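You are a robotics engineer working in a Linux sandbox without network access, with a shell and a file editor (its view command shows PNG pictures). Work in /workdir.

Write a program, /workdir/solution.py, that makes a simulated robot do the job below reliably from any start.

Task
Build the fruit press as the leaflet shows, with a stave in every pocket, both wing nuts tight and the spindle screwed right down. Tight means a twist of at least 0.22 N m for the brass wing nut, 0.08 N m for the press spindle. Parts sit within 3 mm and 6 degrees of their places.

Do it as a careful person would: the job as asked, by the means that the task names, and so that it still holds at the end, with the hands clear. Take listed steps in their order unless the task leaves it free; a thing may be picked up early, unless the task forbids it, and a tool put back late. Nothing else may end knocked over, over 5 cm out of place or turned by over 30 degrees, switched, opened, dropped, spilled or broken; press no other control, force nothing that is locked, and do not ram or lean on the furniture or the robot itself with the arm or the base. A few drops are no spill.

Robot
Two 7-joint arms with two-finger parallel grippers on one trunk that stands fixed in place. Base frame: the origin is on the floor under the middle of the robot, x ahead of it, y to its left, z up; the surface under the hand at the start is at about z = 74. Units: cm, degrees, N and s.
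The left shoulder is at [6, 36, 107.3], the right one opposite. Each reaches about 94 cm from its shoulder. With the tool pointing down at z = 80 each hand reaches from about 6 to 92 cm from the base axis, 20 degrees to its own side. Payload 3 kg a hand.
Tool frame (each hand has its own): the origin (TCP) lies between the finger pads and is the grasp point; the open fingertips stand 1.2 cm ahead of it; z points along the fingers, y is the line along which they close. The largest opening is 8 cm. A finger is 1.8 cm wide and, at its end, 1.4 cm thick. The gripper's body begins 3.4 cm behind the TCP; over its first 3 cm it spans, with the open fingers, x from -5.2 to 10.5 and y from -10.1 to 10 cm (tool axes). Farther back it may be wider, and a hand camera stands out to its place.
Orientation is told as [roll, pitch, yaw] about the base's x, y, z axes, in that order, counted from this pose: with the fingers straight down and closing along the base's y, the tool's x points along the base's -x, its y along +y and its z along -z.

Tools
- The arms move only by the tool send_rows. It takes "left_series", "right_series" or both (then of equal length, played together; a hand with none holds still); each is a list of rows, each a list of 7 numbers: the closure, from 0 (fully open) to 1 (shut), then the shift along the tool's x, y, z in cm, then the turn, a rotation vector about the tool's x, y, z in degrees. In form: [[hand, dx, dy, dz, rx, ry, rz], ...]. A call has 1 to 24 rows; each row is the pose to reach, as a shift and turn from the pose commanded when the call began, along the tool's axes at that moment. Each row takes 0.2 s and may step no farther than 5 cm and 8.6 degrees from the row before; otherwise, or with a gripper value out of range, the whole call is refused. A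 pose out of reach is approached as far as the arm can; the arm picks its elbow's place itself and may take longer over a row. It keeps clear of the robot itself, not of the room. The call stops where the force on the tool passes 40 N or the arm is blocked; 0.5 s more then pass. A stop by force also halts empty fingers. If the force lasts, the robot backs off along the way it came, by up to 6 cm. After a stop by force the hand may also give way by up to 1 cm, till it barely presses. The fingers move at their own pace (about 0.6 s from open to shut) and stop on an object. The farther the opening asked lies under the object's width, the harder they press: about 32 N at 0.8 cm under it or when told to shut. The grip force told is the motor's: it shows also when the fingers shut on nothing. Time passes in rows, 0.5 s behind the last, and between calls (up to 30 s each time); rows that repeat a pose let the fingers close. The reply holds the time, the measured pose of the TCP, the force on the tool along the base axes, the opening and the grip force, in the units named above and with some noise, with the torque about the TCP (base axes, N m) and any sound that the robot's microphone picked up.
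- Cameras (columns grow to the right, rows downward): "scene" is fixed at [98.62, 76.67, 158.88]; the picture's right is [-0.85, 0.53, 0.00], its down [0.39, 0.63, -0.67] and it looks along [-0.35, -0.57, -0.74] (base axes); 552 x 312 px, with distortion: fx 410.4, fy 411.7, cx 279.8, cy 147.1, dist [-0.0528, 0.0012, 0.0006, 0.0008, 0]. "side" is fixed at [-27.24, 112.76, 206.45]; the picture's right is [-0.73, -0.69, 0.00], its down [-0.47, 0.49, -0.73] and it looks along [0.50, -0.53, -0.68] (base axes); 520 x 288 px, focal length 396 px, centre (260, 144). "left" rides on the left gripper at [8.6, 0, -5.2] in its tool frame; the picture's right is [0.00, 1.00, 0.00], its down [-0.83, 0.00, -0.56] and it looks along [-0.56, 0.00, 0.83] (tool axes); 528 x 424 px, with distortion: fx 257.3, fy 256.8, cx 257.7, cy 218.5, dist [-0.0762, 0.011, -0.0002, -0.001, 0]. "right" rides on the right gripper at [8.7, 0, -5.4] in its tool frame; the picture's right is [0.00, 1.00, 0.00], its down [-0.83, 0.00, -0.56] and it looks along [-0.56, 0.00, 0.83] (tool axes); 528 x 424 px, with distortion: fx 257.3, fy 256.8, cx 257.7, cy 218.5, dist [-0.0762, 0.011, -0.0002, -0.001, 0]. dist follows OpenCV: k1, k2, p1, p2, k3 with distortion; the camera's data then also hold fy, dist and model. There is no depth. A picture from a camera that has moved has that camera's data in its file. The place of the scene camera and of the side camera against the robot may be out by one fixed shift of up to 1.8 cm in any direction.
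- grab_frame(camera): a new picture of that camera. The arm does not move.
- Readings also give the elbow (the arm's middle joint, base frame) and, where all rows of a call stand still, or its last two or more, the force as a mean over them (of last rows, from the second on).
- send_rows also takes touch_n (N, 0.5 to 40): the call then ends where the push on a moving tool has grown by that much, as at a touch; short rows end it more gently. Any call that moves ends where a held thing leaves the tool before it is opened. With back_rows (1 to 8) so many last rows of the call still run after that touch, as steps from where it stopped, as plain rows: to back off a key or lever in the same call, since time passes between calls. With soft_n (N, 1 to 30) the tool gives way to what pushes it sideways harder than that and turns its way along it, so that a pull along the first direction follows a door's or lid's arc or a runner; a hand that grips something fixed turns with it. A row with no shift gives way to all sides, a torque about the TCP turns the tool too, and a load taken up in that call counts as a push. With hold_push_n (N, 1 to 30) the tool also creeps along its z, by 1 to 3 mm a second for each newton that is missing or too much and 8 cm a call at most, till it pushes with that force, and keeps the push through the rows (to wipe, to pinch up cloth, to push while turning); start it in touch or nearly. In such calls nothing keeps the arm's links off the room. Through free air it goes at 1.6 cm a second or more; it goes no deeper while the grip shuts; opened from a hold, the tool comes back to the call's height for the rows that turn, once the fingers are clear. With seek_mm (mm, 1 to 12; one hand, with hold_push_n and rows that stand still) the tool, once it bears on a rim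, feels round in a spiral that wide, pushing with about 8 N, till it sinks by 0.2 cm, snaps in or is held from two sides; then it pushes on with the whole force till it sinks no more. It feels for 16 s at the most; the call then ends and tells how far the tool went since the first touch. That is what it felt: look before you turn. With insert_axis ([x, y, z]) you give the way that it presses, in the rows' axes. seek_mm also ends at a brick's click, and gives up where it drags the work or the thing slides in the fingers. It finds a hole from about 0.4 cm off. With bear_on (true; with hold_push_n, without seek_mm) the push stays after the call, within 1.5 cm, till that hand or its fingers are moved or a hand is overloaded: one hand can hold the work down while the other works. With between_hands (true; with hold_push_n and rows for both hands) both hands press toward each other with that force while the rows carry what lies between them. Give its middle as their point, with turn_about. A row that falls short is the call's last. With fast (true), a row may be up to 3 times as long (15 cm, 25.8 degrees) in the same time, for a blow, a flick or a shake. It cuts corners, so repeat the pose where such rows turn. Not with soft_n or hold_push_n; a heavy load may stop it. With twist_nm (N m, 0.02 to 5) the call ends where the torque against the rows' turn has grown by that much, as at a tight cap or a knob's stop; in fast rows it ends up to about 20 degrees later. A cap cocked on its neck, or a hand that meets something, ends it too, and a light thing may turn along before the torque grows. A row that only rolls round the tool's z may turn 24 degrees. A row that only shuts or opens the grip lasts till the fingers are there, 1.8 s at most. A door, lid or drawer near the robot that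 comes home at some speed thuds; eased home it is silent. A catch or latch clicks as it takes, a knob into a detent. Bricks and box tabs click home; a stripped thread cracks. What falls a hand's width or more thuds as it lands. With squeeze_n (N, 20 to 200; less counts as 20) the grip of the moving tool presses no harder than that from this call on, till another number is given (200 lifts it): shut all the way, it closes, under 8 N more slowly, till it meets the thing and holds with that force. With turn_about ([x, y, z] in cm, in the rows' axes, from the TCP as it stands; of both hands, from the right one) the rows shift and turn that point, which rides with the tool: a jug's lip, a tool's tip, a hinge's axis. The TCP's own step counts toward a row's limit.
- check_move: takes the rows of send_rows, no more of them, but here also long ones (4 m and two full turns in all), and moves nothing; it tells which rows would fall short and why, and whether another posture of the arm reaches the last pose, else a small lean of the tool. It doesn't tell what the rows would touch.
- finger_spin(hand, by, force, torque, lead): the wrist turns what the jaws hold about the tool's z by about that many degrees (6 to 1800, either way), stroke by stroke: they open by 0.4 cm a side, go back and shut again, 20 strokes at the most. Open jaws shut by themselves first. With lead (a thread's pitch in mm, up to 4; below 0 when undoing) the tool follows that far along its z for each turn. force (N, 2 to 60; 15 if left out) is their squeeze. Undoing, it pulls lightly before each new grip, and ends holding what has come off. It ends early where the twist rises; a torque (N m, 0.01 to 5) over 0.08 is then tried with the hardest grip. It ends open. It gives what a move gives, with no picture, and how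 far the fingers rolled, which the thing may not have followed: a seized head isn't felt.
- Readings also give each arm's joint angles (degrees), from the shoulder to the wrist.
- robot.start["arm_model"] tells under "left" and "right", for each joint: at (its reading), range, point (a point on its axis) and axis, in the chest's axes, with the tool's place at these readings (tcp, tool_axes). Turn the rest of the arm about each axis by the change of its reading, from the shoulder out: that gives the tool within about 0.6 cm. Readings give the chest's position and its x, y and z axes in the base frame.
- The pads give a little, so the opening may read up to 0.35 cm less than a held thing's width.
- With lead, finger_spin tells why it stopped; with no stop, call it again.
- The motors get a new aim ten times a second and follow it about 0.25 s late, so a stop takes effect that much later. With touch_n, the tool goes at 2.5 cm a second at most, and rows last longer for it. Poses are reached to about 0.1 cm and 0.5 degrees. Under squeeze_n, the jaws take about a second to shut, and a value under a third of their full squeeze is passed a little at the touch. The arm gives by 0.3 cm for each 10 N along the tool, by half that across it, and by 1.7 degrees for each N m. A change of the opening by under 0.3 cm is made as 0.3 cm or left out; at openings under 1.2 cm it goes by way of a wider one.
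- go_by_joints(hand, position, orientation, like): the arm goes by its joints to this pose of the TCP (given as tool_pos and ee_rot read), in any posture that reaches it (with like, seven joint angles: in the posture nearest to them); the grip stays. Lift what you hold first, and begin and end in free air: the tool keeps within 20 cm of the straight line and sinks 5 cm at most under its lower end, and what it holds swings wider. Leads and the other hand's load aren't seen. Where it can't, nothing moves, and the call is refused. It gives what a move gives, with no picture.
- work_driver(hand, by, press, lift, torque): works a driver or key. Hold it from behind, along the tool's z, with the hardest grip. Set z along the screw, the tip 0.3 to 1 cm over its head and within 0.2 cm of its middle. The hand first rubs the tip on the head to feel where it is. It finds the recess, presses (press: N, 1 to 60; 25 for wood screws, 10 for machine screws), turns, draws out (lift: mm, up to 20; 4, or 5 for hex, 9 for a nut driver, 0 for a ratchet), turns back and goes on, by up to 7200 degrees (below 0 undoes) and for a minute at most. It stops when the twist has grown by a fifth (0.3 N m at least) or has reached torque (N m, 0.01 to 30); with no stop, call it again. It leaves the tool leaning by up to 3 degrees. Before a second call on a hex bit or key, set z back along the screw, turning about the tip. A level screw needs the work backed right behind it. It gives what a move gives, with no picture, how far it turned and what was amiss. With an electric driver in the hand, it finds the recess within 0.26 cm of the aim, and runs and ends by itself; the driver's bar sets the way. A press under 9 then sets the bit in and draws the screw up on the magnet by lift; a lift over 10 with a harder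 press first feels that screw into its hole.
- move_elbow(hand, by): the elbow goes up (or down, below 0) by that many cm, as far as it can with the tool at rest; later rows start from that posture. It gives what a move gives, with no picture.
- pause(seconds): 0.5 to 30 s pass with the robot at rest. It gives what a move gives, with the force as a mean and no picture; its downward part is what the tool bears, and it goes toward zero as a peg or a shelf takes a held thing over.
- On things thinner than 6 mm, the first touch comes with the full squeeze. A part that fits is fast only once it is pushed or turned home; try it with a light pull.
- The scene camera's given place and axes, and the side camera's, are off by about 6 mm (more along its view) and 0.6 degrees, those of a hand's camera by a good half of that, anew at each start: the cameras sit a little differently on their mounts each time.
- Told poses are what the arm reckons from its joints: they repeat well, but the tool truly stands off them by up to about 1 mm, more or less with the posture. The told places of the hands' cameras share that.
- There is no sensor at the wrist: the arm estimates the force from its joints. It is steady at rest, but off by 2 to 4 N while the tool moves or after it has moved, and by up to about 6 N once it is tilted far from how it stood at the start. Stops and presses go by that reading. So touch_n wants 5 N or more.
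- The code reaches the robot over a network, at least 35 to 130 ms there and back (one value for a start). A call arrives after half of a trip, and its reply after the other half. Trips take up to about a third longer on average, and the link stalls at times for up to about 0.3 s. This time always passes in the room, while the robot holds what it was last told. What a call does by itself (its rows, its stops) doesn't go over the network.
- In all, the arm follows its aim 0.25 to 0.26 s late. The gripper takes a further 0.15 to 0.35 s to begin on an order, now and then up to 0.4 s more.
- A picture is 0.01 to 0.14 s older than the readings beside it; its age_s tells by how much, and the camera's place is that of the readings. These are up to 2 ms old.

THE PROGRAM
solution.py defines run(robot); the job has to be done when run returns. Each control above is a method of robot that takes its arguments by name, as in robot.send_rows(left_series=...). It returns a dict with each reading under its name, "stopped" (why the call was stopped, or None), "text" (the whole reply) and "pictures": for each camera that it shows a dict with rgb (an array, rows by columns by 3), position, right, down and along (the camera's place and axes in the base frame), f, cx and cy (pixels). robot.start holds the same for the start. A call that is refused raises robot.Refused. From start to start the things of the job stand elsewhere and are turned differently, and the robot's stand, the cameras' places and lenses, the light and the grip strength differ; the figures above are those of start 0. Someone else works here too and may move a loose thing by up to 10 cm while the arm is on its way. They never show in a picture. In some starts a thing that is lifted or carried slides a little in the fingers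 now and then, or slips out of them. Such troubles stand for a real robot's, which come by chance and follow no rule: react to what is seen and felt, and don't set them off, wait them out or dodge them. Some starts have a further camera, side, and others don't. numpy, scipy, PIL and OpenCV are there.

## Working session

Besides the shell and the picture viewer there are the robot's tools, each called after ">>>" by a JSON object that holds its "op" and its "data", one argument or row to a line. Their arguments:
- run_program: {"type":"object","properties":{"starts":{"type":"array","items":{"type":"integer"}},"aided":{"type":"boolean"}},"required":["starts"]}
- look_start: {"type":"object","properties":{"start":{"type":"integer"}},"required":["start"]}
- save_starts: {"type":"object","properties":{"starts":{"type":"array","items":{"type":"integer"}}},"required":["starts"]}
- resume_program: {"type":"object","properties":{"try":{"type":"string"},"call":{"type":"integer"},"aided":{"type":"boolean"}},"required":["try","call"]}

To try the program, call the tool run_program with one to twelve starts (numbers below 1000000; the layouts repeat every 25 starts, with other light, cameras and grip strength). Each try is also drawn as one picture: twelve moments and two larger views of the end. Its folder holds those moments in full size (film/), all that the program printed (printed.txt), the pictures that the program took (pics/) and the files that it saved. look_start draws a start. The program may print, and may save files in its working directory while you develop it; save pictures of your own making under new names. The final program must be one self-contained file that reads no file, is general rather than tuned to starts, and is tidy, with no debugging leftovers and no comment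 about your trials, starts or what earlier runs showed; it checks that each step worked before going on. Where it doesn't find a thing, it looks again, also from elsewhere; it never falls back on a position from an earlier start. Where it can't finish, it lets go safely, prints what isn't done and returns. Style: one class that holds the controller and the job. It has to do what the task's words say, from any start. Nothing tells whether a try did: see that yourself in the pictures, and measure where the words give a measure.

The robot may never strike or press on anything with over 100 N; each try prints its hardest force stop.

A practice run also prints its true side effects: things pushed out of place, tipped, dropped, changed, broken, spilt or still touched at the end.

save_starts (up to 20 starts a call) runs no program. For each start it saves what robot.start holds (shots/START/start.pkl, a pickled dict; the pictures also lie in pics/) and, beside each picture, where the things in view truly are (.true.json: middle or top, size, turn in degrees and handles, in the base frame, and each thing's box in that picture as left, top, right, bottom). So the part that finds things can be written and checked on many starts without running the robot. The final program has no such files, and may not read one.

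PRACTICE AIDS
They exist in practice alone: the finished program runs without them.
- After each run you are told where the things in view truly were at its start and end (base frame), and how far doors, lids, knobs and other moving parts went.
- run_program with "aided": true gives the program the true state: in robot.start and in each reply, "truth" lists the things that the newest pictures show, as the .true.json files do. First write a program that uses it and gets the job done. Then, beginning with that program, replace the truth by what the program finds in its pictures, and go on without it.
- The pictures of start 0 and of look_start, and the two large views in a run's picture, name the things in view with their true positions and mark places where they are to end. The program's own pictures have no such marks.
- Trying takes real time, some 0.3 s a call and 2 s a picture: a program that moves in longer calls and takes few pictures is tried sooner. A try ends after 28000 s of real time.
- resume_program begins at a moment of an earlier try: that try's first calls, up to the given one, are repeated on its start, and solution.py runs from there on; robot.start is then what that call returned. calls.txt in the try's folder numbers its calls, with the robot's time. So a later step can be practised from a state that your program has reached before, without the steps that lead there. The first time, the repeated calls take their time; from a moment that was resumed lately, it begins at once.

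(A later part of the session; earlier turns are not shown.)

```bash
cd /workdir; cat src/7_*.py; cat src/2_*.py | head -150
```

```text
    # ------------------------------------------------------------ handling

    def plan(self, name, goals, grasps=None, pose=None, terrain=None):
        """The easiest way to take a thing from its pose to one of the goals, or None."""
        thing, terrain = self.things[name], terrain or self.terrain(name)
        pose = thing.pose if pose is None else pose
        picks = [(grasp.cost + awkwardness(hand, pose @ grasp.tool, grasp.opening, terrain), hand, grasp)
                 for hand in SHOULDERS for grasp in grasps or grasps_of(thing.kind)]
        best = SimpleNamespace(cost=math.inf)
        for cost, hand, grasp in sorted(picks, key=lambda pick: pick[0]):
            if cost >= best.cost:
                break
            for goal in goals:
                total = cost + awkwardness(hand, goal @ grasp.tool, grasp.width + 0.7, terrain)
                if total < best.cost:
                    best = SimpleNamespace(cost=total, hand=hand, grasp=grasp, goal=goal)
        return best if best.cost < math.inf else None

    def takeable(self, name, terrain):
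        thing = self.things[name]
        return any(awkwardness(hand, thing.pose @ grasp.tool, grasp.opening, terrain) < math.inf
                   for grasp in grasps_of(thing.kind) for hand in SHOULDERS)

    def take(self, name, plan):
        """Looks at the thing from just above its grasp, grips it and, unless it sits on its thread, lifts it.

        A part may lean on its thread; the fingers close about the thread's axis, which rights it.
        """
        thing, hand, grasp = self.things[name], plan.hand, plan.grasp
        self.opening[hand] = 8.0
        planned = thing.pose @ grasp.tool
        self.travel(hand, raised(planned, 6.5))
        self.confirm("rack" if thing.carrier == "rack" else name, self.look(hand))
        tool = thing.pose @ grasp.tool
        if apart(tool, planned) > 2.5 or np.linalg.norm(rotvec(inverse(planned) @ tool)) > 25:
            raise RuntimeError(f"the {name} does not lie as it did")
        if thing.carrier == "pan" and apart(tool, planned) < 1:
            tool = tool @ frame(transform(inverse(tool), planned[:3, 3]) * (0, 1, 0))
        self.grip(hand, grasp.opening)
        if self.move(hand, raised(tool, 3), 1.8) or self.lower(hand, tool, 10, 0.5) > 0.3:
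            self.move(hand, raised(tool, 7))
            grasp.cost, thing.misses = grasp.cost + 2, thing.misses + 1
            raise RuntimeError(f"the hand met something above the {name}")
        self.settle(hand, tool, within=0.07)
        if abs(self.grip(hand, 0) - grasp.width + 0.1) > 0.35:
            self.grip(hand, grasp.opening)
            self.move(hand, raised(tool, 7))
            thing.misses += 1
            self.lose(name, f"the fingers missed the {name}")
        hold = inverse(self.tool(hand)) @ thing.pose
        hold[1, 3] = inverse(grasp.tool)[1, 3]
        carrier, thing.carrier = thing.carrier, None
        self.load = SimpleNamespace(name=name, hand=hand, hold=hold, grasp=grasp)
        if carrier != "pan":
            self.move(hand, raised(tool, HUB_BOTTOM + 0.8 if carrier == "block" else 3), 0.8)
        if carrier in (None, "block"):
            self.carry_clear(hand, 9 if carrier else 0)

    def carry_clear(self, hand, off_block):
        """Carries a load low, and round what is in the way, inward from the table's edge and that far off the spindle's block.

        Should it slip later, it then neither falls to the floor nor knocks the block over.
        """
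        start, terrain, ways = self.aim[hand], self.terrain(), []
        for lift, aside, inward in itertools.product((0, 2.7), range(-15, 16, 3), range(0, 16, 2)):
            lifted, corner, end = (frame(shift) @ start for shift in ((0, 0, lift), (0, aside, lift), (inward, aside, lift)))
            if end[0, 3] > self.front + 10 and apart(end, self.things["block"].pose) >= off_block:
                onward = apart(end, self.things["pan"].pose) * bool(off_block)
                ways.append((6 * lift + abs(aside) + 0.7 * (inward + onward), lift, lifted, corner, end))
        for _, lift, lifted, corner, end in sorted(ways, key=lambda way: way[0]):
            if apart(end, start) < 1:
                return
            along, inward = self.path(hand, lifted, corner, 1.0), self.path(hand, corner, end, 1.0)
            if (all(slack(hand, pose) > 0 and self.clearances(hand, pose, terrain.slim).min() > 0.3 for pose in along + inward)
                    and all(self.headroom(hand, pose, terrain) > 0.6 + lift for pose in inward)):
                self.follow(hand, [lifted] + along + inward)
                return

    def let_go(self, rise=4.0):
        """Opens the fingers a little and takes the hand straight up."""
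        load, self.load = self.load, None
        self.things[load.name].pose = self.tool(load.hand) @ load.hold
        self.grip(load.hand, self.gap(load.hand) + 0.8)
        self.move(load.hand, raised(self.aim[load.hand], rise), 1.5)

    def free_spots(self, name, *terrains):
        """Poses on the table with room for a thing, the handiest first."""
        thing = self.things[name]
        rest = resting(thing.kind, thing.pose)
        points = transform(rest, SOLIDS[thing.kind])[:, :2]
        middle = (points.min(0) + points.max(0)) / 2
        radius = np.linalg.norm(points - middle, axis=1).max()
        spots = np.array([(x, y) for x in np.arange(self.front + radius + 2, 88, 4.0)
                          for y in np.arange(self.sides[0] + radius, self.sides[1] - radius, 4.0)])
        room = np.min([terrain.distance[cells(spots)] for terrain in terrains], 0) - radius
        stretch = np.hypot(spots[:, 0] - SHOULDERS["left"][0], abs(spots[:, 1]) - SHOULDERS["left"][1])
        cost = (4 * np.maximum(8 - room, 0) + 4 * np.maximum(stretch - 70, 0) + 3 * np.maximum(self.front + 12 - spots[:, 0], 0)
                + np.linalg.norm(spots - middle, axis=1))
        turns = range(0, 360 if lean_of(rest) > 30 else max(1, SYMMETRY.get(thing.kind, 360)), 45)
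        return [upright(*spots[k], 0, turn) @ upright(*-middle) @ rest
                for k in np.argsort(cost) if room[k] > 1.5 and stretch[k] < 77 + radius for turn in turns]

    def set_down(self, goal):
        """Puts the load on the table."""
        hand = self.load.hand
        self.travel(hand, raised(goal @ inverse(self.load.hold), 2.0))
        self.lower(hand, raised(goal @ inverse(self.load.hold), -0.8), 6)
        name = self.load.name
        self.let_go()
        self.things[name].pose = goal

    def put_back(self):
        """Puts the load where it was taken from; it has to be found anew after that."""
        if self.load:
            thing = self.things[self.load.name]
            self.set_down(thing.pose)
            thing.lost = True

    def fetch(self, name, goals, grasps=None):
        """Takes a thing so that it can be brought to one of the goals, and returns that goal.

        Where no such hold can be had, it first moves the thing to a better place.
        """
        if self.load and self.load.name == name and (self.load.grasp.fits or not grasps):
            terrain, release = self.terrain(), inverse(self.load.hold)
            costs = [awkwardness(self.load.hand, goal @ release, self.load.grasp.width + 0.7, terrain) for goal in goals]
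            if min(costs) < math.inf:
                return goals[np.argmin(costs)]
        self.put_back()
        if self.things[name].lost:
            raise RuntimeError(f"the {name} has to be found first")
        if not self.things[name].carrier and not self.takeable(name, self.terrain(name)) and not self.make_room(name):
            self.drag_clear(name)
        plan = self.plan(name, goals, grasps)
        if plan is None and self.bring_near(name, goals, grasps):
            plan = self.plan(name, goals, grasps)
        if plan is None:
            self.lose(name, f"the {name} can't be reached")
        self.take(name, plan)
        return plan.goal

    def bring_near(self, name, goals, grasps, later=None):
        """Moves a thing to where it can be taken to a goal, with the table as it is or will be later; tells whether it could."""
        now, choices = self.terrain(name), []
        for count, spot in enumerate(self.free_spots(name, now, later or now)[:800] if self.takeable(name, now) else ()):
            onward = self.plan(name, goals or [spot], grasps, spot, later or now)
            plan = onward and self.plan(name, [spot], terrain=now)
            if plan:
                choices.append((plan.cost + onward.cost + count / 60, count, plan))
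            if choices and count > choices[0][1] + 40:
                break
        if choices:
            plan = min(choices)[2]
            self.take(name, plan)
            self.set_down(plan.goal)
        return bool(choices)

    def make_room(self, name):
        """Moves a loose part away that keeps the hands off a thing; tells whether it could."""
        loose = [other for other in SEATS if other != name and not self.things[other].carrier and not self.things[other].lost]
        return any(self.takeable(name, self.terrain(name, other)) and self.bring_near(other, None, None) for other in loose)

    def presses(self, name, terrain):
        """The ways to set shut fingers on top of a thing, as pairs of hand and pose, the easiest first.

        They have to bridge a nut's wings, for a finger that comes between them sticks there.
        """
        thing, presses, alone = self.things[name], [], terrain_of([self.things[name]])
        points = transform(thing.pose, SOLIDS[thing.kind])
        for k, spot in enumerate(transform(thing.pose, PRESS_SPOTS[thing.kind])):
            spot[2] = points[np.linalg.norm(points[:, :2] - spot[:2], axis=1) < 1.2, 2].max()
            for hand, yaw, pitch in itertools.product(SHOULDERS, range(0, 360, 15), (0, 20, 35, 45, 52, -15, -30)):
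                tool = tool_at(spot + UP * (heading(abs(pitch)) @ (1.2, 0.9, 0)), yaw, pitch)
                sticks = thing.kind == "nut" and (pitch > 35 or abs(wrapped(yaw - yaw_of(thing.pose), 180)) < 55)
                if not sticks and awkwardness(hand, raised(tool, 1.0), 0.0, alone) < math.inf:
                    forearm = forearm_points(hand, tool)
                    cramped = max(0.0, 5 - (forearm[:, 2] - terrain.wide[cells(forearm)]).min())
                    presses.append((min(k, 1) + abs(pitch) / 15 + 2 * cramped + awkwardness(hand, tool, 0.0, terrain), hand, tool))
        return [press[1:] for press in sorted(presses, key=lambda press: press[0]) if press[0] < math.inf]

    def plan_drag(self, name):
        """A hand, its pose on top of a thing, and a free shift to where the thing can be taken; or None."""
        thing, terrain = self.things[name], self.terrain(name)
        points, presses = transform(thing.pose, SOLIDS[thing.kind]), self.presses(name, terrain)

        def clashes(shift):
            x, y, z = (points + shift).T
            return ((terrain.slim[cells(points + shift)] > z + 0.3) | (x < self.front + 1) | (y < self.sides[0]) | (y > self.sides[1])).sum()

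        best, choice = math.inf, None
        for length, angle in itertools.product(range(4, 26, 3), range(0, 360, 15)):
            way = np.arange(length + 1)[:, None] * heading(angle)
            if length / 3 >= best or max(map(clashes, way)) > clashes(way[0]):
                continue
            plans = [self.plan(name, [pose], pose=pose, terrain=terrain) for pose in (frame(shift) @ thing.pose for shift in way[[-3, -1]])]
            cost = length / 3 + max(plan.cost if plan else math.inf for plan in plans)
            for hand, tool in presses if cost < best else ():
                if all(awkwardness(hand, frame(shift) @ tool, 0.0, terrain) < math.inf for shift in way):
                    best, choice = cost, (hand, tool, way[-1])
                    break
        return choice

    def drag_clear(self, name):
        """Drags a thing that no grasp reaches out into the open."""
        if not self.inspect(name, 2):
            self.lose(name, f"the {name} is not where it was seen")
        plan = self.plan_drag(name)
        if plan is None:
            self.lose(name, f"the {name} is boxed in")
        hand, tool, shift = plan
        self.travel(hand, raised(tool, 1.5))
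        self.grip(hand, 0)
        if 0.15 < self.lower(hand, raised(tool, -0.7), 6, 0.1) < 1.45:
            self.move(hand, frame(shift) @ self.aim[hand], 0.6, free=False, hold_push_n=8)
            self.shift(name, frame((self.tool(hand) - tool)[:3, 3] * (1, 1, 0)) @ self.things[name].pose)
        self.aim[hand] = self.tool(hand)
        self.move(hand, raised(self.aim[hand], 4), 1.5)
        self.grip(hand, 8)
        if not self.inspect(name, 3):
            self.lose(name, f"the {name} did not follow the fingers")

    def present(self, base, seat, height, aside=(0, 0, 0)):
        """Brings the load above its seat in the base's frame, and measures both the load and the base from there.

        A camera that looks nearly level sees too little of the pan to measure it.
        """
        hand, pose = self.load.hand, self.things[base].pose
        above, stands = raised(pose @ seat @ inverse(self.load.hold), height), []
        outward, level = heading(yaw_of(above) + 180), above[2, :3] @ CAMERA_AXIS > -0.4
        for side in (1, -1, 0) if base == "pan" and not level else ():
            tool = frame(side * pose[:3, :3] @ aside) @ above
            beyond = (transform(tool, CAMERA) - pose[:3, 3]) @ outward
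            stands.append(frame(outward * max(0.0, 7 - beyond)) @ tool)
        self.travel(hand, next((tool for tool in stands if slack(hand, tool) > 0.5), above))
        view = self.look(hand)
        if not self.measure_load(view):
            raise RuntimeError(f"the {self.load.name} is not seen in the fingers")
        if base != "pan" or not level:
            self.confirm(base, view)

    def insert(self, goal, depth, force):
        """Lowers the load into a close fit of that depth; tells whether it went in, and draws it back if not.

        A load that meets the rim too early hangs that much lower in the fingers than was thought.
        """
        load, tool = self.load, goal @ inverse(self.load.hold)
        self.travel(load.hand, raised(tool, depth + 2.2))
        self.settle(load.hand, raised(tool, depth + 1.0), load.hold[2, 3])
        left = self.lower(load.hand, raised(tool, -0.3), force) - 0.3
        kind = self.things[load.name].kind
        if left <= (0.3 if kind == "hoop" else min(0.8, depth / 2)):
            return True
        if kind == "stave" and 0.25 < left - depth < 1.5:
            load.hold = inverse(tool) @ raised(goal, depth - left)
        self.move(load.hand, raised(self.aim[load.hand], max(0.0, depth - left) + 1.0), 0.5, free=False)
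        return False


# ---------------------------------------------------------------- the parts

POST, POST_SHOULDER, POST_TIP = 11.0, 13.2, 15.4
PAN_FLOOR, PAN_RIM, POCKET_RADIUS = 3.0, 4.6, 5.25
STAVE, RACK_FLOOR, RACK_TOP = 9.0, 0.5, 2.3
DRAIN_TOP, PLATE_TOP, HOOP_TOP, BEAM_TOP, BUSH_TOP = 2.6, 5.35, 1.7, 1.4, 2.4
NUT_TOP, BLOCK_TOP = 1.12, 4.87
THREAD_START, THREAD_DEPTH, HUB_BOTTOM, HANDLE, SPINDLE_TOP, HUB_RADIUS = 2.0, 3.1, 4.3, 6.3, 7.0, 1.19
HOOP_LIP, NUT_GRIP, SPINDLE_GRIP, SPINDLE_FOOT = 1.4, 1.45, 6.5, 2.3
POCKETS = [upright(*POCKET_RADIUS * heading(15 + 30 * k)[:2], PAN_FLOOR, 105 + 30 * k) for k in range(12)]
SLOTS = [upright(5.4 * (i - 1.5), 5.0 * (j - 1), RACK_FLOOR) for j in range(3) for i in range(4)]
SPINDLE_LYING = frame((0, HANDLE, HUB_RADIUS), rotation((90, 0, 0)))
NUT_LYING = [frame(UP * height, rotation((lean, 0, 0))) @ upright(z=-1) for height, lean in ((0.8, 97), (0.68, 122))]
STAVE_FLIPS = [upright(z=STAVE / 2) @ frame(axes=rotation(turn)) @ upright(z=-STAVE / 2) for turn in np.vstack([np.zeros(3), 180 * np.eye(3)])]
# The eight ways in which a stave lies along x with its middle over the origin, and how wide it is then.
STAVE_LYING = [(frame(UP * half, rotation((0, end, 0)) @ rotation(UP * (roll + turn))) @ upright(z=-STAVE / 2), width)
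               for roll, half, width in ((90, 0.45, 2.2), (0, 1.1, 0.9)) for turn in (0, 180) for end in (90, -90)]

# How deep a threaded part goes before its thread meets, its height when home, its pitch, how far the fingers must rise to pass
# over it, and the twist (N m) to leave it with.
THREADS = {"nut": SimpleNamespace(depth=0.8, home=POST_SHOULDER + BEAM_TOP, pitch=0.125, rise=0.0, twist=0.45),
           "spindle": SimpleNamespace(depth=THREAD_DEPTH, home=POST_SHOULDER + BUSH_TOP - HUB_BOTTOM, pitch=0.175, rise=2.4, twist=0.25)}

# Where each part is set down in the pan's frame, in the leaflet's order; threaded parts are screwed on from there.
SEATS = {name: [pose @ upright(yaw=yaw) for yaw in range(0, 360, period)] for name, (pose, period) in {
    "drain": (upright(z=PAN_FLOOR), 15),
    **{f"stave {k + 1}": (POCKETS[(k + 6) % 12], 180) for k in range(12)},
    "hoop": (upright(z=PAN_FLOOR + STAVE - HOOP_LIP, yaw=90), 180),
    "plate": (upright(z=PAN_FLOOR + DRAIN_TOP), 15),
    "beam": (upright(z=POST_SHOULDER), 180),
    "first nut": (upright(POST, 0, POST_TIP - 0.05), 30),
    "second nut": (upright(-POST, 0, POST_TIP - 0.05), 30),
    "spindle": (upright(z=POST_SHOULDER + BUSH_TOP - THREAD_DEPTH), 30),
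}.items()}


# An edge is a row of nine numbers: a point, its tangent, and the normal along which the colour fades.

def line(start, end, normal, count, trim=0.2):
    start, end = np.array(start, float), np.array(end, float)
    points = start + np.linspace(trim, 1 - trim, count)[:, None] * (end - start)
    return np.c_[points, np.tile(unit(end - start), (count, 1)), np.tile(normal, (count, 1))]


def circle(radius, z, sign, count, x=0.0):
    outward = np.array([heading(360 * (k + 0.5) / count) for k in range(count)])
    return np.c_[outward * radius + (x, 0, z), np.cross(UP, outward), outward * sign]


def rectangle(dx, dy, z, sign, count_x, count_y, x=0.0):
    sides = [line((x - dx, s * dy, z), (x + dx, s * dy, z), (0, s * sign, 0), count_x, 0.6 / max(count_x, 1)) for s in (1, -1)]
    ends = [line((x + s * dx, -dy, z), (x + s * dx, dy, z), (s * sign, 0, 0), count_y, 0.6 / count_y) for s in (1, -1)]
    return np.vstack(sides + ends)


def placed(pose, edges):
    return np.c_[transform(pose, edges[:, :3]), edges[:, 3:6] @ pose[:3, :3].T, edges[:, 6:] @ pose[:3, :3].T]


def corners(dx, dy, z):
    return [(sx * dx, sy * dy, z) for sx in (1, -1) for sy in (1, -1)]


def outline(vertices, eye, spacing=0.45, shortest=0.5):
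    """The silhouette of a convex body as it is seen from the eye."""
    vertices = np.array(vertices, float)
    middle = vertices.mean(0)
    local = (vertices - eye) @ np.linalg.svd((middle - eye)[None])[2].T
    ring = vertices[cv2.convexHull(np.float32(local[:, 1:] / local[:, :1]), returnPoints=False).ravel()]
    edges = []
    for start, end in zip(ring, np.roll(ring, 1, 0)):
        normal, length = np.cross(end - start, start - eye), np.linalg.norm(end - start)
        if length > shortest:
            count = max(2, round(length / spacing))
            edges.append(line(start, end, unit(normal) * np.sign(normal @ (start - middle)), count, 0.6 / count))
    return np.vstack(edges)


WING = [(0.75, 0.2), (1.4, 0.55), (1.7, 1.1), (1.7, 2.04), (1.25, 2.04), (0.75, NUT_TOP)]
HANDLE_CORNERS = [corner for y, z in ((0.32, -0.6), (0.55, -0.37), (0.55, 0.37), (0.32, 0.6)) for corner in corners(3.85, y, HANDLE + z)]
STAVE_CORNERS = corners(0.95, 0.3, 0) + corners(1.1, 0.45, 0.25) + corners(1.1, 0.45, STAVE - 0.25) + corners(0.95, 0.3, STAVE)


def flanks(radius, bottom, top, eye, count):
    """The two straight sides of an upright cylinder as it is seen from the eye."""
    spread = math.degrees(math.acos(min(1.0, radius / max(np.linalg.norm(eye[:2]), 1e-6))))
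    sides = [heading(bearing(eye) + s * spread) for s in (1, -1)]
    return np.vstack([line(radius * n + UP * bottom, radius * n + UP * top, n, count, 0.1) for n in sides])


def end_arc(radius, z, sign, eye, count):
    """The part of an upright cylinder's upper or lower end that is turned to the eye."""
    edges = circle(radius, z, 1, count)
    edges = edges[((eye - edges[:, :3]) * edges[:, 6:]).sum(1) > 0.3 * np.linalg.norm(eye[:2])]
    edges[:, 6:] = sign * UP
    return edges


def unhidden(edges, eye, low, high):
    """Those of the edges that a box does not hide from the eye."""
    shares = (np.array([low, high])[:, None] - eye) / (edges[:, :3] - eye + 1e-9)
    enters, leaves = shares.min(0).max(1), shares.max(0).min(1)
    return edges[(enters > leaves) | (enters > 0.999)]


def facing(edges, eye, sign=1):
    return edges[sign * ((eye - edges[:, :3]) * edges[:, 6:]).sum(1) > 0]


def resting(kind, pose):
    """How a part comes to rest on the bare table when it is let go at a pose."""
    ways = {"stave": [lying for lying, _ in STAVE_LYING], "spindle": [SPINDLE_LYING, np.eye(4)], "nut": NUT_LYING + [np.eye(4)]}.get(kind, [np.eye(4)])
    way = max(ways, key=lambda way: way[2, :3] @ pose[2, :3])
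    turned = pose @ inverse(way)
    return upright(*transform(turned, transform(way, SOLIDS[kind].mean(0)) * UP)[:2], TABLE, yaw_of(turned)) @ way


def pan_edges(empty):
    """The sharp edges of the pan's rim and of the pockets that are still empty."""
    z = PAN_RIM - PAN_FLOOR
    pocket = np.vstack([rectangle(1.12, 0.47, z, -1, 4, 2)] + [line((-1.1, y, z), (1.1, y, z), (0, y, 0), 3) for y in (0.81, -0.86)])
    return np.vstack([placed(POCKETS[k], pocket) for k in empty] + [circle(7.18, PAN_RIM - 0.41, -1, 48)])


def rack_edges(eye, staves):
    """The rack's outline, the staves that stand in it at those poses, and its empty slots."""
    outlines = [placed(pose, outline(STAVE_CORNERS, transform(inverse(pose), eye))) for pose in staves]
    slots = [placed(slot, rectangle(1.2, 0.55, RACK_TOP - RACK_FLOOR, -1, 5, 3)) for slot in SLOTS if all(apart(slot, pose) > 1 for pose in staves)]
    return edges_of("rack", eye) + [(edges[edges[:, 2] > RACK_TOP + 0.5], "yellow") for edges in outlines] + [(edges, "R") for edges in slots]


def post_edges(eye, bare):
    """The sides of the posts and, while they are bare, their shoulders and studs."""
    def post(eye):
        top = [facing(circle(0.89, POST_SHOULDER, 1, 16), eye), flanks(0.385, POST_SHOULDER + 0.8, POST_TIP - 0.3, eye, 3),
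               facing(circle(0.3, POST_TIP, 1, 8), eye, -1)]
        return np.vstack([flanks(0.89, 5, POST_SHOULDER - 0.4, eye, 10)] + top * bare)
    return np.vstack([placed(upright(x), post(eye - (x, 0, 0))) for x in (POST, -POST)])


def edges_of(kind, eye):
    """The edges that a part shows to an eye in its own frame, with the colour channel that shows each set."""
    if kind == "pan":
        rim, arms = circle(7.58, PAN_RIM - 0.45, 1, 72), rectangle(12.7, 1.85, 2.5, 1, 30, 5)
        return [(facing(np.vstack([rim[abs(rim[:, 1]) > 2.2], arms[abs(arms[:, 0]) > 8.3]]), eye, -1), "red")]
    if kind == "drain":
        return [(circle(4.35, 0.4, 1, 48), "any"), (facing(circle(1.78, DRAIN_TOP - 0.1, 1, 32), eye), "any")]
    if kind == "plate":
        far = facing(circle(4.52, 1.28, 1, 60), eye, -1)
```

```bash
cd /workdir; cat src/4_*.py src/5_*.py src/9_*.py; cat tmp/q1.py; cat dev/x17.py; cat dev/x18.py
```

```text
# ---------------------------------------------------------------- room for the hands

SHOULDERS = {"left": np.array([6.0, 36.0, 107.3]), "right": np.array([6.0, -36.0, 107.3])}
WRIST_MIDDLE, WRIST_RANGE = {"left": -45.0, "right": 45.0}, 152.0
WRIST_REACH, STROKE_START, STROKE_END, ARM_GIVE = 71.3, 140.0, -110.0, 1.7
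ELBOW_UP = [-20, -27, 0, 150, 0, 55, -20]
MAP_CORNER, MAP_CELL, MAP_SHAPE = np.array([10.0, -95.0]), 0.2, (600, 950)
HAND = np.vstack([box_points((-2, -10.1, -5), (2, 10.1, -3.4), 0.55), box_points((-3.2, -10.1, -10), (3.2, 10.1, -5), 0.8),
                  box_points((-5.2, -3, -8), (-3.2, 3, -4.2), 0.7), box_points((3, -2.3, -9), (8.5, 2.3, -5), 0.7),
                  box_points((8.5, -2.3, -8), (10.6, 2.3, -4), 0.6), box_points((-4, -9.5, -16), (4, 9.5, -10), 0.8),
                  tube_points(4.8, 4.8, -26, -10, spacing=0.8)])

# The steps aside in which a hole is felt for, and the spots at which a part can be pressed on to drag it.
SEARCH = ((0, 0), (0, 0), (1, 0), (-1, 0), (0, 1), (0, -1), (1, 1), (-1, -1), (1, -1), (-1, 1), (2, 0), (-2, 0), (0, 2), (0, -2))
PRESS_SPOTS = {"nut": [UP], "stave": [UP * z for z in (STAVE / 2, 1.2, STAVE - 1.2)], "beam": [(x, 0, 0) for x in (0, 8, -8)],
               "spindle": [UP * (HANDLE - 1), UP * 3, (3, 0, HANDLE), (-3, 0, HANDLE)],
               **{kind: [radius * heading(angle) for angle in range(0, 360, 45)] for kind, radius in (("drain", 3.3), ("plate", 3.5), ("hoop", 5.6))}}


def cells(points):
    index = np.rint((points[..., :2] - MAP_CORNER) / MAP_CELL).astype(int)
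    return index[..., 0].clip(0, MAP_SHAPE[0] - 1), index[..., 1].clip(0, MAP_SHAPE[1] - 1)


def terrain_of(things):
    """Maps of the table: the things' heights with a slim and with a wide margin, and the distance to the nearest."""
    height = np.zeros(MAP_SHAPE, np.float32)
    for thing in things:
        points = transform(thing.pose, SOLIDS[thing.kind])
        np.maximum.at(height, cells(points), points[:, 2])
    slim, wide = (cv2.dilate(height, cv2.getStructuringElement(cv2.MORPH_ELLIPSE, (n, n))) for n in (3, 15))
    return SimpleNamespace(slim=np.maximum(slim, TABLE), wide=wide, costs={},
                           distance=cv2.distanceTransform(np.uint8(slim == 0), cv2.DIST_L2, 5) * MAP_CELL)


def wrist_of(hand, tool):
    """Where the wrist stands for a tool pose, and how far its last joint is from the middle of its range."""
    along = tool[:3, 2]
    flange = tool[:3, 3] - 20.7 * along
    outward = flange - SHOULDERS[hand]
    outward = unit(outward - along * (outward @ along))
    roll = math.degrees(math.atan2(np.cross(outward, tool[:3, 0]) @ along, -outward @ tool[:3, 0]))
    return flange - 8.8 * outward, wrapped(roll - WRIST_MIDDLE[hand])


def slack(hand, tool):
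    """How much farther the arm could stretch at a tool pose; below 0 where it can't take the pose."""
    wrist, roll = wrist_of(hand, tool)
    stretch = np.linalg.norm(wrist - SHOULDERS[hand])
    return WRIST_REACH - stretch if abs(roll) < WRIST_RANGE and stretch > 24 else -99.0


def within_reach(hand, tool):
    """The tool pose, drawn in towards the shoulder as far as the arm needs it to be."""
    stretch = wrist_of(hand, tool)[0] - SHOULDERS[hand]
    return frame(-stretch * (1, 1, 0) * max(0.0, 1 - WRIST_REACH / np.linalg.norm(stretch))) @ tool


@functools.cache
def hand_points(gap):
    finger = np.vstack([box_points(low, high, 0.45) for low, high in finger_boxes(gap)])
    return np.vstack([finger, finger * (1, -1, 1), HAND])


def forearm_points(hand, tool):
    """Points on the underside of the wrist and forearm, which is less certain as the tool leans."""
    wrist = wrist_of(hand, tool)[0]
    forearm = unit(unit(SHOULDERS[hand] - wrist) + (0, SHOULDERS[hand][1] / 300, 0.36))
    along, across = (grid.reshape(-1, 1) for grid in np.meshgrid(np.arange(-4, 21.0), np.arange(-12, 13.0)))
    depth = 5.2 + np.linalg.norm(tool[:2, 2]) * abs(across) / 6 + np.minimum(along, 0) / 2
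    return wrist + along * forearm + across * unit(np.cross(tool[:3, 2], forearm)) - depth * UP


def arm_points(hand, tool, gap):
    return np.vstack([transform(tool, hand_points(round(gap, 1))), forearm_points(hand, tool)])


def awkwardness(hand, tool, gap, terrain):
    """A cost for putting the hand there from above: high when stretched or close to things, infinite when it can't."""
    key = hand, gap, np.rint(100 * tool).astype(np.int32).tobytes()
    if key not in terrain.costs:
        terrain.costs[key] = effort(hand, tool, gap, terrain)
    return terrain.costs[key]


def effort(hand, tool, gap, terrain):
    spare = slack(hand, tool)
    if spare < 0 or tool[2, 2] > -0.6:
        return math.inf
    points = arm_points(hand, tool, gap)
    at = cells(points)
    if (points[:, 2] - terrain.slim[at]).min() < 0.12:
        return math.inf
    near = (points[:, 2] - terrain.wide[at] < 0.6).sum()
    outward = tool[:3, 2] @ heading(bearing(tool[:3, 3] - SHOULDERS[hand])) if spare > 15 else 0.0
    across = -tool[1, 3] * np.sign(SHOULDERS[hand][1])
    return (0.25 * max(0.0, 4 - spare) + 0.4 * math.log1p(near) + 0.5 * (wrist_of(hand, tool)[1] / WRIST_RANGE) ** 2
            + 4 * max(0.0, outward - 0.45) + max(0.0, across - 5) / 8)


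def fitting_grasps(kind):
    """The holds that a part can be put into the press with."""
    return [grasp for grasp in grasps_of(kind) if grasp.fits]


@functools.cache
def grasps_of(kind):
    """The ways to hold a part: the tool's pose in its frame, the width held, the opening to come with, a cost, and whether the
    part can be put into the press with it. A threaded part is put in with the tool along its axis, for the wrist to turn it."""
    def leaning(position, yaws, pitches, width, opening, cost=0.0, fits=True, lying=np.eye(4)):
        return [SimpleNamespace(tool=inverse(lying) @ tool_at(position, yaw, pitch), width=width, opening=opening,
                                cost=cost + abs(pitch) / 15, fits=fits) for yaw in yaws for pitch in pitches]
    around, both = range(0, 360, 15), (0, 180)
    if kind == "pan":
        return leaning((0, 0, PAN_RIM + 0.05), range(15, 360, 30), (0, 10, 20, 30, -10, -20), 3.2, 3.2)
    if kind == "drain":
        fingertips = [grasp for yaw in around for grasp in leaning(0.9 * heading(yaw) + 2.75 * UP, (yaw,), (14, 18, 22, 26), 3.56, 5.6, 3, False)]
        return leaning((0, 0, 2.1), around, (0, 12, 22, 30, 36, -12), 3.56, 5.6) + fingertips
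    if kind == "plate":
        return leaning((0, 0, 4.9), around, (0, 12, 22, 32, 42, 48, -12), 2.4, 4.8)
    if kind == "hoop":
        lugs = [grasp for side in (1, -1) for yaw in both for pitch, x, z in ((0, 7.6, 1.5), (12, 7.7, 1.5), (22, 7.85, 1.6), (32, 8.0, 1.65), (-12, 7.7, 1.5))
                for grasp in leaning((side * x, 0, z), (yaw,), (pitch,), 2.0, 3.8, 0.0 if (side > 0) == (yaw == 0) else 1.5)]
        return lugs + [grasp for angle in around if abs(wrapped(angle, 180)) >= 30
                       for grasp in leaning(5.62 * heading(angle) + 1.64 * UP, (angle + 90, angle - 90), (0, 15, 30), 1.55, 3.6, 1.0, False)]
    if kind == "beam":
        return leaning((0, 0, 1.7), both, (0, 12, 22, 32, 42, -12), 3.2, 5.4)
    if kind == "stave":
        grasps = leaning((0, 0, STAVE - 0.3), both, (0,), 0.9, 3.4)
        for lying, width in STAVE_LYING:
            for x, pitch in ((3.4, 40), (3.5, 55), (3.7, 70), (3.9, 88), (3, 20), (3, 0), (0, 0), (0, -12), (0, 25)):
                for higher in (0, 0.25):
                    height = 0.14 + higher + heading(pitch) @ (1.2, 0.9, 0)
                    grasps += leaning((x, 0, height), (0,), (pitch,), width, width + 1.5, 4 * higher - pitch / 15, False, lying)
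        return grasps
    if kind == "nut":
        fallen = [grasp for yaw, pitch, y, z in ((-90, 46, -0.6, 1.63), (-90, 20, -0.2, 1.58), (-90, 0, -0.4, 1.35), (90, 0, -0.4, 1.35), (90, -26, -0.2, 1.62))
                  for lying in NUT_LYING for higher in (0, 0.3) for grasp in leaning((0, y, z + higher), (yaw,), (pitch,), 3.4, 4.8, 3 + 4 * higher, False, lying)]
        return (leaning((0, 0, NUT_GRIP), both, (0,), 1.7, 3.2) + leaning((0, 0, NUT_GRIP), (20, -20, 160, 200), (0,), 1.7, 3.4, 0.8)
                + leaning((0, 0, 2.1), (90, -90), (0,), 3.4, 4.8, 1.5) + leaning((0, 0, 2.1), (90, -90), (15, 30, -15), 3.4, 4.8, 1.5, False) + fallen)
    if kind == "spindle":
        grasps = leaning((0, 0, SPINDLE_GRIP), both, (0,), 2.4, 4.6) + leaning((0, 2.1, 1.63), (-90,), (40,), 2.4, 4.4, -2, False, SPINDLE_LYING)
        for yaw, pitch, y in ((90, 0, 1.9), (90, 15, 2.1), (90, 30, 2.25), (-90, 0, 1.9), (-90, -12, 2.15)):
            for shift, width in ((0, 2.4), (1.5, 1.3)):
                grasps += leaning((0, y + shift, 1.63), (yaw,), (pitch,), width, width + 1.4, (1.7 + shift) / 2, False, SPINDLE_LYING)
        return grasps + [grasp for x in (2.7, -2.7) for grasp in leaning((x, 0, 1.62), both, (0,), 1.2, 2.6, 2.5, False, SPINDLE_LYING)]
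    raise KeyError(kind)



class PressBuilder:
    """Moves the arms, keeps track of the things on the table and does the job.

    A step that finds that something went wrong raises RuntimeError; it is then tried again from a new look.
    """

    def __init__(self, robot):
        self.robot, self.reading = robot, robot.start
        self.aim = {hand: self.tool(hand) for hand in SHOULDERS}
        self.opening = {hand: 8.0 for hand in SHOULDERS}
        self.lens = {hand: SimpleNamespace(place=transform(inverse(self.tool(hand)), robot.start["pictures"][hand]["position"]),
                                           mount=np.zeros(6), calibrated=False, table_hue=None) for hand in SHOULDERS}
        self.things = {}
        self.load = None
        self.front = self.sides = self.first_views = None

    # ------------------------------------------------------------ arms

    def tool(self, hand):
        axes = Rotation.from_euler("xyz", self.reading[hand + "_ee_rot"], degrees=True).as_matrix()
        return frame(self.reading[hand + "_tool_pos"], axes @ TOOL_DOWN)

    def gap(self, hand):
        return self.reading[hand + "_finger_gap"]

    def send(self, hand, steps, **options):
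        """One call of rows, given as poses in the frame of the present aim; returns why it stopped."""
        rows = [[1 - self.opening[hand] / 8, *step[:3, 3].tolist(), *rotvec(step).tolist()] for step in steps]
        self.reading = self.robot.send_rows(**{hand + "_series": rows}, **options)
        return self.reading["stopped"] or ("out of reach" if "out of reach" in self.reading["text"] else None)

    def follow(self, hand, poses, free=True, **options):
        """Takes the tool through closely spaced poses; returns why it stopped early, or None.

        In free air half of the error that remains is taken into the aim, so that the next move makes up for it.
        """
        while poses:
            start = self.aim[hand]
            steps = [inverse(start) @ pose for pose in poses[:24]]
            count = next((k for k, step in enumerate(steps) if np.linalg.norm(rotvec(step)) > 100), len(steps))
            stopped = self.send(hand, steps[:count], **options)
            reached, poses = poses[count - 1], poses[count:]
            if not stopped:
                self.aim[hand] = between(reached, self.tool(hand), 0.5) if free else reached
            elif "touch_n" in options and apart(start, reached) < 0.2:
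                self.aim[hand] = raised(reached, self.tool(hand)[2, 3] - reached[2, 3])
            else:
                self.aim[hand] = self.tool(hand)
            self.check_load(hand)
            if stopped:
                return stopped
        return None

    def check_load(self, hand):
        """Notices when the load has left the fingers; it is then to be looked for below the hand."""
        if self.load and self.load.hand == hand and (self.gap(hand) < 0.15 or "left the tool" in self.reading["text"]):
            thing, last = self.things[self.load.name], self.tool(hand) @ self.load.hold
            thing.pose = upright(*(last - thing.pose)[:2, 3]) @ thing.pose
            self.load, self.opening[hand] = None, 8.0
            self.lose(thing.name, f"the {thing.name} slipped out of the fingers")

    def path(self, hand, start, end, step=4.4):
        """Poses from start to end along a straight line, turning the way round that the wrist allows."""
        def wrist_yaw(pose):
            natural = bearing(pose[:3, 3] - SHOULDERS[hand]) + WRIST_MIDDLE[hand] + wrist_of(hand, pose)[1]
            return natural + wrapped(yaw_of(pose) - natural)
        first, last = wrist_yaw(start), wrist_yaw(end)
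        level = [frame(pose[:3, 3], rotation(-UP * yaw) @ pose[:3, :3]) for pose, yaw in ((start, first), (end, last))]
        turn = math.hypot(last - first, np.linalg.norm(rotvec(level[1] @ inverse(level[0]))))
        count = max(1, math.ceil(np.linalg.norm(end[:3, 3] - start[:3, 3]) / step), math.ceil(turn / 7))
        return [nudged(between(*level, share), np.r_[0, 0, 0, UP * (first + share * (last - first))])
                for share in np.arange(1, count + 1) / count]

    def move(self, hand, pose, step=4.4, **options):
        return self.follow(hand, self.path(hand, self.aim[hand], pose, step), **options)

    def settle(self, hand, pose, lever=0.0, within=0.045):
        """Goes to a nearby pose and corrects till a point that far ahead of the TCP is where it should be."""
        for _ in range(4):
            if self.move(hand, pose):
                raise RuntimeError("the hand was stopped on its way")
            miss = transform(self.tool(hand), UP * lever) - transform(pose, UP * lever)
            if np.linalg.norm(miss[:2]) < within:
                break

    def lower(self, hand, pose, force=8, step=0.25):
        """Goes straight down towards the pose till it touches; returns how far above it the tool stands."""
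        self.move(hand, pose, step, free=False, touch_n=force)
        return self.tool(hand)[2, 3] - pose[2, 3]

    def roll(self, hand, angle, step=23, **options):
        """Turns the tool about its own axis, clockwise as it looks; tells whether it was stopped."""
        count = max(1, math.ceil(abs(angle) / step))
        rows = [[1 - self.opening[hand] / 8, 0, 0, 0, 0, 0, angle * k / count] for k in range(1, count + 1)]
        self.reading = self.robot.send_rows(**{hand + "_series": rows}, **options)
        self.aim[hand] = self.tool(hand) if self.reading["stopped"] else self.aim[hand] @ upright(yaw=angle)
        return bool(self.reading["stopped"])

    def grip(self, hand, opening):
        self.opening[hand] = min(opening, 8.0)
        self.send(hand, [np.eye(4)])
        return self.gap(hand)

    def clearances(self, hand, tool, heights):
        """How far each point of the hand and its load is above a map of heights."""
        points = arm_points(hand, tool, max(self.opening[hand], self.gap(hand)))
        if self.load and self.load.hand == hand:
            points = np.vstack([points, transform(tool @ self.load.hold, SOLIDS[self.things[self.load.name].kind][::7])])
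        return points[:, 2] - np.maximum(heights[cells(points)], TABLE)

    def headroom(self, hand, tool, terrain):
        return self.clearances(hand, tool, terrain.wide).min()

    def travel(self, hand, goal):
        """Up, across above everything on the way, and down to the goal."""
        self.park("left" if hand == "right" else "right")
        self.go(hand, goal)

    def go(self, hand, goal):
        terrain = self.terrain()
        for _ in range(3):
            start = self.aim[hand]
            way = [start] + self.path(hand, start, goal)
            for _ in range(2):
                needed = max(pose[2, 3] + 2.0 - self.headroom(hand, pose, terrain) for pose in way)
                way = [within_reach(hand, raised(pose, max(0.0, needed - pose[2, 3]))) for pose in way]
            across = [pose for a, b in zip(way, way[1:]) for pose in self.path(hand, a, b, 4.6)]
            poses = self.path(hand, start, way[0]) + way[:1] + across + way[-1:] + self.path(hand, way[-1], goal)
            stopped = self.follow(hand, poses)
            if not stopped:
                return
            if stopped != "out of reach":
                break
        raise RuntimeError(f"the {hand} hand was stopped on its way: {stopped}")

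    def swivel(self, hand):
        """How far the upper arm has rolled; as that grows, the shoulder runs out of range."""
        return abs(self.reading[hand + "_joint angles"][2])

    def park(self, hand):
        """Takes a hand out of the way, and there brings its elbow back up."""
        rest = tool_at((40, SHOULDERS[hand][1] * 1.35, 103), 0)
        if apart(self.aim[hand], rest) > 1:
            self.go(hand, rest)
        if self.swivel(hand) > 25:
            with contextlib.suppress(self.robot.Refused):
                self.reading = self.robot.go_by_joints(hand=hand, position=rest[:3, 3].tolist(), orientation=[0, 0, 0], like=ELBOW_UP)
                self.aim[hand] = self.tool(hand) if self.reading["stopped"] else rest
                self.check_load(hand)


    def attempt(self, step, *arguments):
        """Does a step; after a mishap it finds again what was lost and starts the step anew. Tells whether it worked."""
        for tries in range(9):
            try:
                for hand in SHOULDERS:
                    if self.swivel(hand) > 75:
                        self.park(hand)
                if tries % 4 == 3:
                    self.put_back()
                for name in [name for name, thing in self.things.items() if thing.lost and tries]:
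                    self.find(name)
                step(*arguments)
                return True
            except (RuntimeError, self.robot.Refused) as trouble:
                print(f"Trouble: {trouble}.")
        return False

    def withdraw(self):
        self.put_back()
        for hand in SHOULDERS:
            self.park(hand)

    def build(self):
        ready = all(self.attempt(step) for step in (self.survey, self.prepare_pan, self.lay_out))
        undone = list(SEATS)
        while ready and undone and self.attempt(self.fasten if self.things[undone[0]].kind in THREADS else self.fit_part, undone[0]):
            print(f"The {undone.pop(0)} is in place.")
        self.attempt(self.withdraw)
        print(f"Not done: {', '.join(undone)}." if undone else "The press is built.")


def run(robot):
    PressBuilder(robot).build()
exec(open('/workdir/dev/off.py').read())
for f in sys.argv[1:]:
    b=PressBuilder.__new__(PressBuilder); b.__dict__.update(pickle.load(open(f,'rb')))
    print(f,b.front,b.sides)
    for n,t in b.things.items():
        if t.kind!='stave': print('  ',n,xyz(t.pose))
    n='drain'; T=b.terrain(n); th=b.things[n]
    ok=[(round(awkwardness(h,th.pose@g.tool,g.opening,T),1),h,g.fits,xyz(th.pose@g.tool).round(0).tolist(),round(slack(h,th.pose@g.tool),1)) for g in grasps_of(n) for h in SHOULDERS]
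    print([o for o in ok if o[0]<99])
    print('bring', [(xyz(s)[:2].round(0).tolist(),bool(b.plan(n,b.seats(n),fitting_grasps(n),s,T)),bool(b.plan(n,[s],terrain=T))) for s in b.free_spots(n,T)[:12]], len(b.free_spots(n,T)))
    r=b.plan_drag(n); print('drag',r and (r[0],xyz(r[1]),r[2]))
def run(robot):
    try:
        b=PressBuilder(_Rob(robot)); b.build()
        print('=== RECHECK')
        for name in ("first nut","second nut","spindle"):
            th=b.things[name]
            if th.carrier!='pan': continue
            try:
                y0=yaw_of(th.pose)
                if th.kind=='nut': th.pose=th.pose@upright(yaw=32)
                views=b.close_views(th.pose[:3,3]+UP*(1 if th.kind=='nut' else 6),18,2); ok=b.measure(name,views)
                lag=wrapped(yaw_of(th.pose)-y0,180)
                back=31 if th.kind=='nut' else 0
                T=b.terrain(name); opts=[]
                for h in SHOULDERS:
                    for g in grasps_of(th.kind)[:2]:
                        t=th.pose@upright(yaw=back)@g.tool
                        opts.append((awkwardness(h,t,4.5,T)+5*(h=='left')+99*(abs(wrist_of(h,t)[1])>115),h,t))
                c,hand,tool=min(opts,key=lambda o:o[0])
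                b.opening[hand]=4.5; b.travel(hand,raised(tool,3)); b.lower(hand,tool,10,0.5); R=[]
                for amp in (2,4,6,8,10,13):
                    b.settle(hand,tool,within=0.08); gap=b.grip(hand,0); b.roll(hand,-amp,2); b.send(hand,[np.eye(4)]*2)
                    tq,w=b.reading[hand+'_torque'][2],b.tool(hand); b.grip(hand,4.5)
                    d=tq-b.reading[hand+'_torque'][2]; sp=rotvec(inverse(w)@b.tool(hand))[2]/ARM_GIVE
                    print('   BACK',name,amp,gap,round(d,2),round(sp,2)); R.append(f'{-d:.2f}')
                    if -d>(0.26 if th.kind=='nut' else 0.12): break
                b.move(hand,raised(b.aim[hand],5)); _bi.print('RECHECK',name,ok,f'lag {lag:.0f} z-home {th.pose[2,3]-TABLE-THREADS[th.kind].home:.2f} back',' '.join(R))
            except Exception as e: _bi.print('RECHECK',name,'failed',repr(e)); b.load=None
        b.withdraw()
    except Exception: print(_tb.format_exc())
    _end()
def run(robot):
    try:
        b=PressBuilder(_Rob(robot))
        for step in (b.survey,b.prepare_pan,b.lay_out): b.attempt(step)
        b.attempt(b.fit_part,'beam')
        def curve(name,hand,plan):
            base=b.aim[hand].copy(); ang=0
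            def rec(tag):
                b.send(hand,[np.eye(4)]*2); r=b.reading
                lag=rotvec(inverse(b.tool(hand))@b.aim[hand])[2]
                print(f"CURVE {name} {tag} ang {ang:.0f} lag {lag:.2f} Mz {r[hand+'_torque'][2]:.2f} gap {r[hand+'_finger_gap']} z {b.tool(hand)[2,3]:.2f}")
                return r[hand+'_torque'][2]
            z=rec('open'); b.grip(hand,0); rec('shut')
            for d,count,lim in plan:
                for _ in range(count):
                    if abs(wrist_of(hand,b.aim[hand])[1]-d)>150: break
                    b.roll(hand,d,abs(d)); ang+=d; m=rec('step')
                    if abs(m-z)>lim or b.gap(hand)>3.2: break
                b.reading=b.robot.pause(seconds=4); rec('after4s')
            b.grip(hand,4.5); rec('open'); b.move(hand,raised(b.aim[hand],3))
            for d in (-2,-2,-2,-2,2,2,2,2): b.roll(hand,d,2); ang+=d; rec('free')
            b.move(hand,raised(b.aim[hand],3))
        for name in ("first nut","second nut","spindle"): b.attempt(b.fasten,name)
        for name,plan in (("first nut",[(-2,55,9),(2,75,1.1)]),("spindle",[(-2,45,9),(2,65,1.1)]),("second nut",[(2,40,2.2)])):
            th=b.things[name]; T=b.terrain(name); opts=[]
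            for h in SHOULDERS:
                for g in grasps_of(th.kind)[:2]:
                    t=th.pose@g.tool
                    opts.append((awkwardness(h,t,4.5,T)+5*(h=='left')+abs(wrist_of(h,t)[1]+(40 if name!='second nut' else -40))/10,h,t))
            c,hand,tool=min(opts,key=lambda o:o[0])
            b.opening[hand]=4.5; b.travel(hand,raised(tool,3)); b.lower(hand,tool,10,0.5); b.settle(hand,tool,within=0.08)
            curve(name,hand,plan)
        b.withdraw()
    except Exception: print(_tb.format_exc())
    _end()
```

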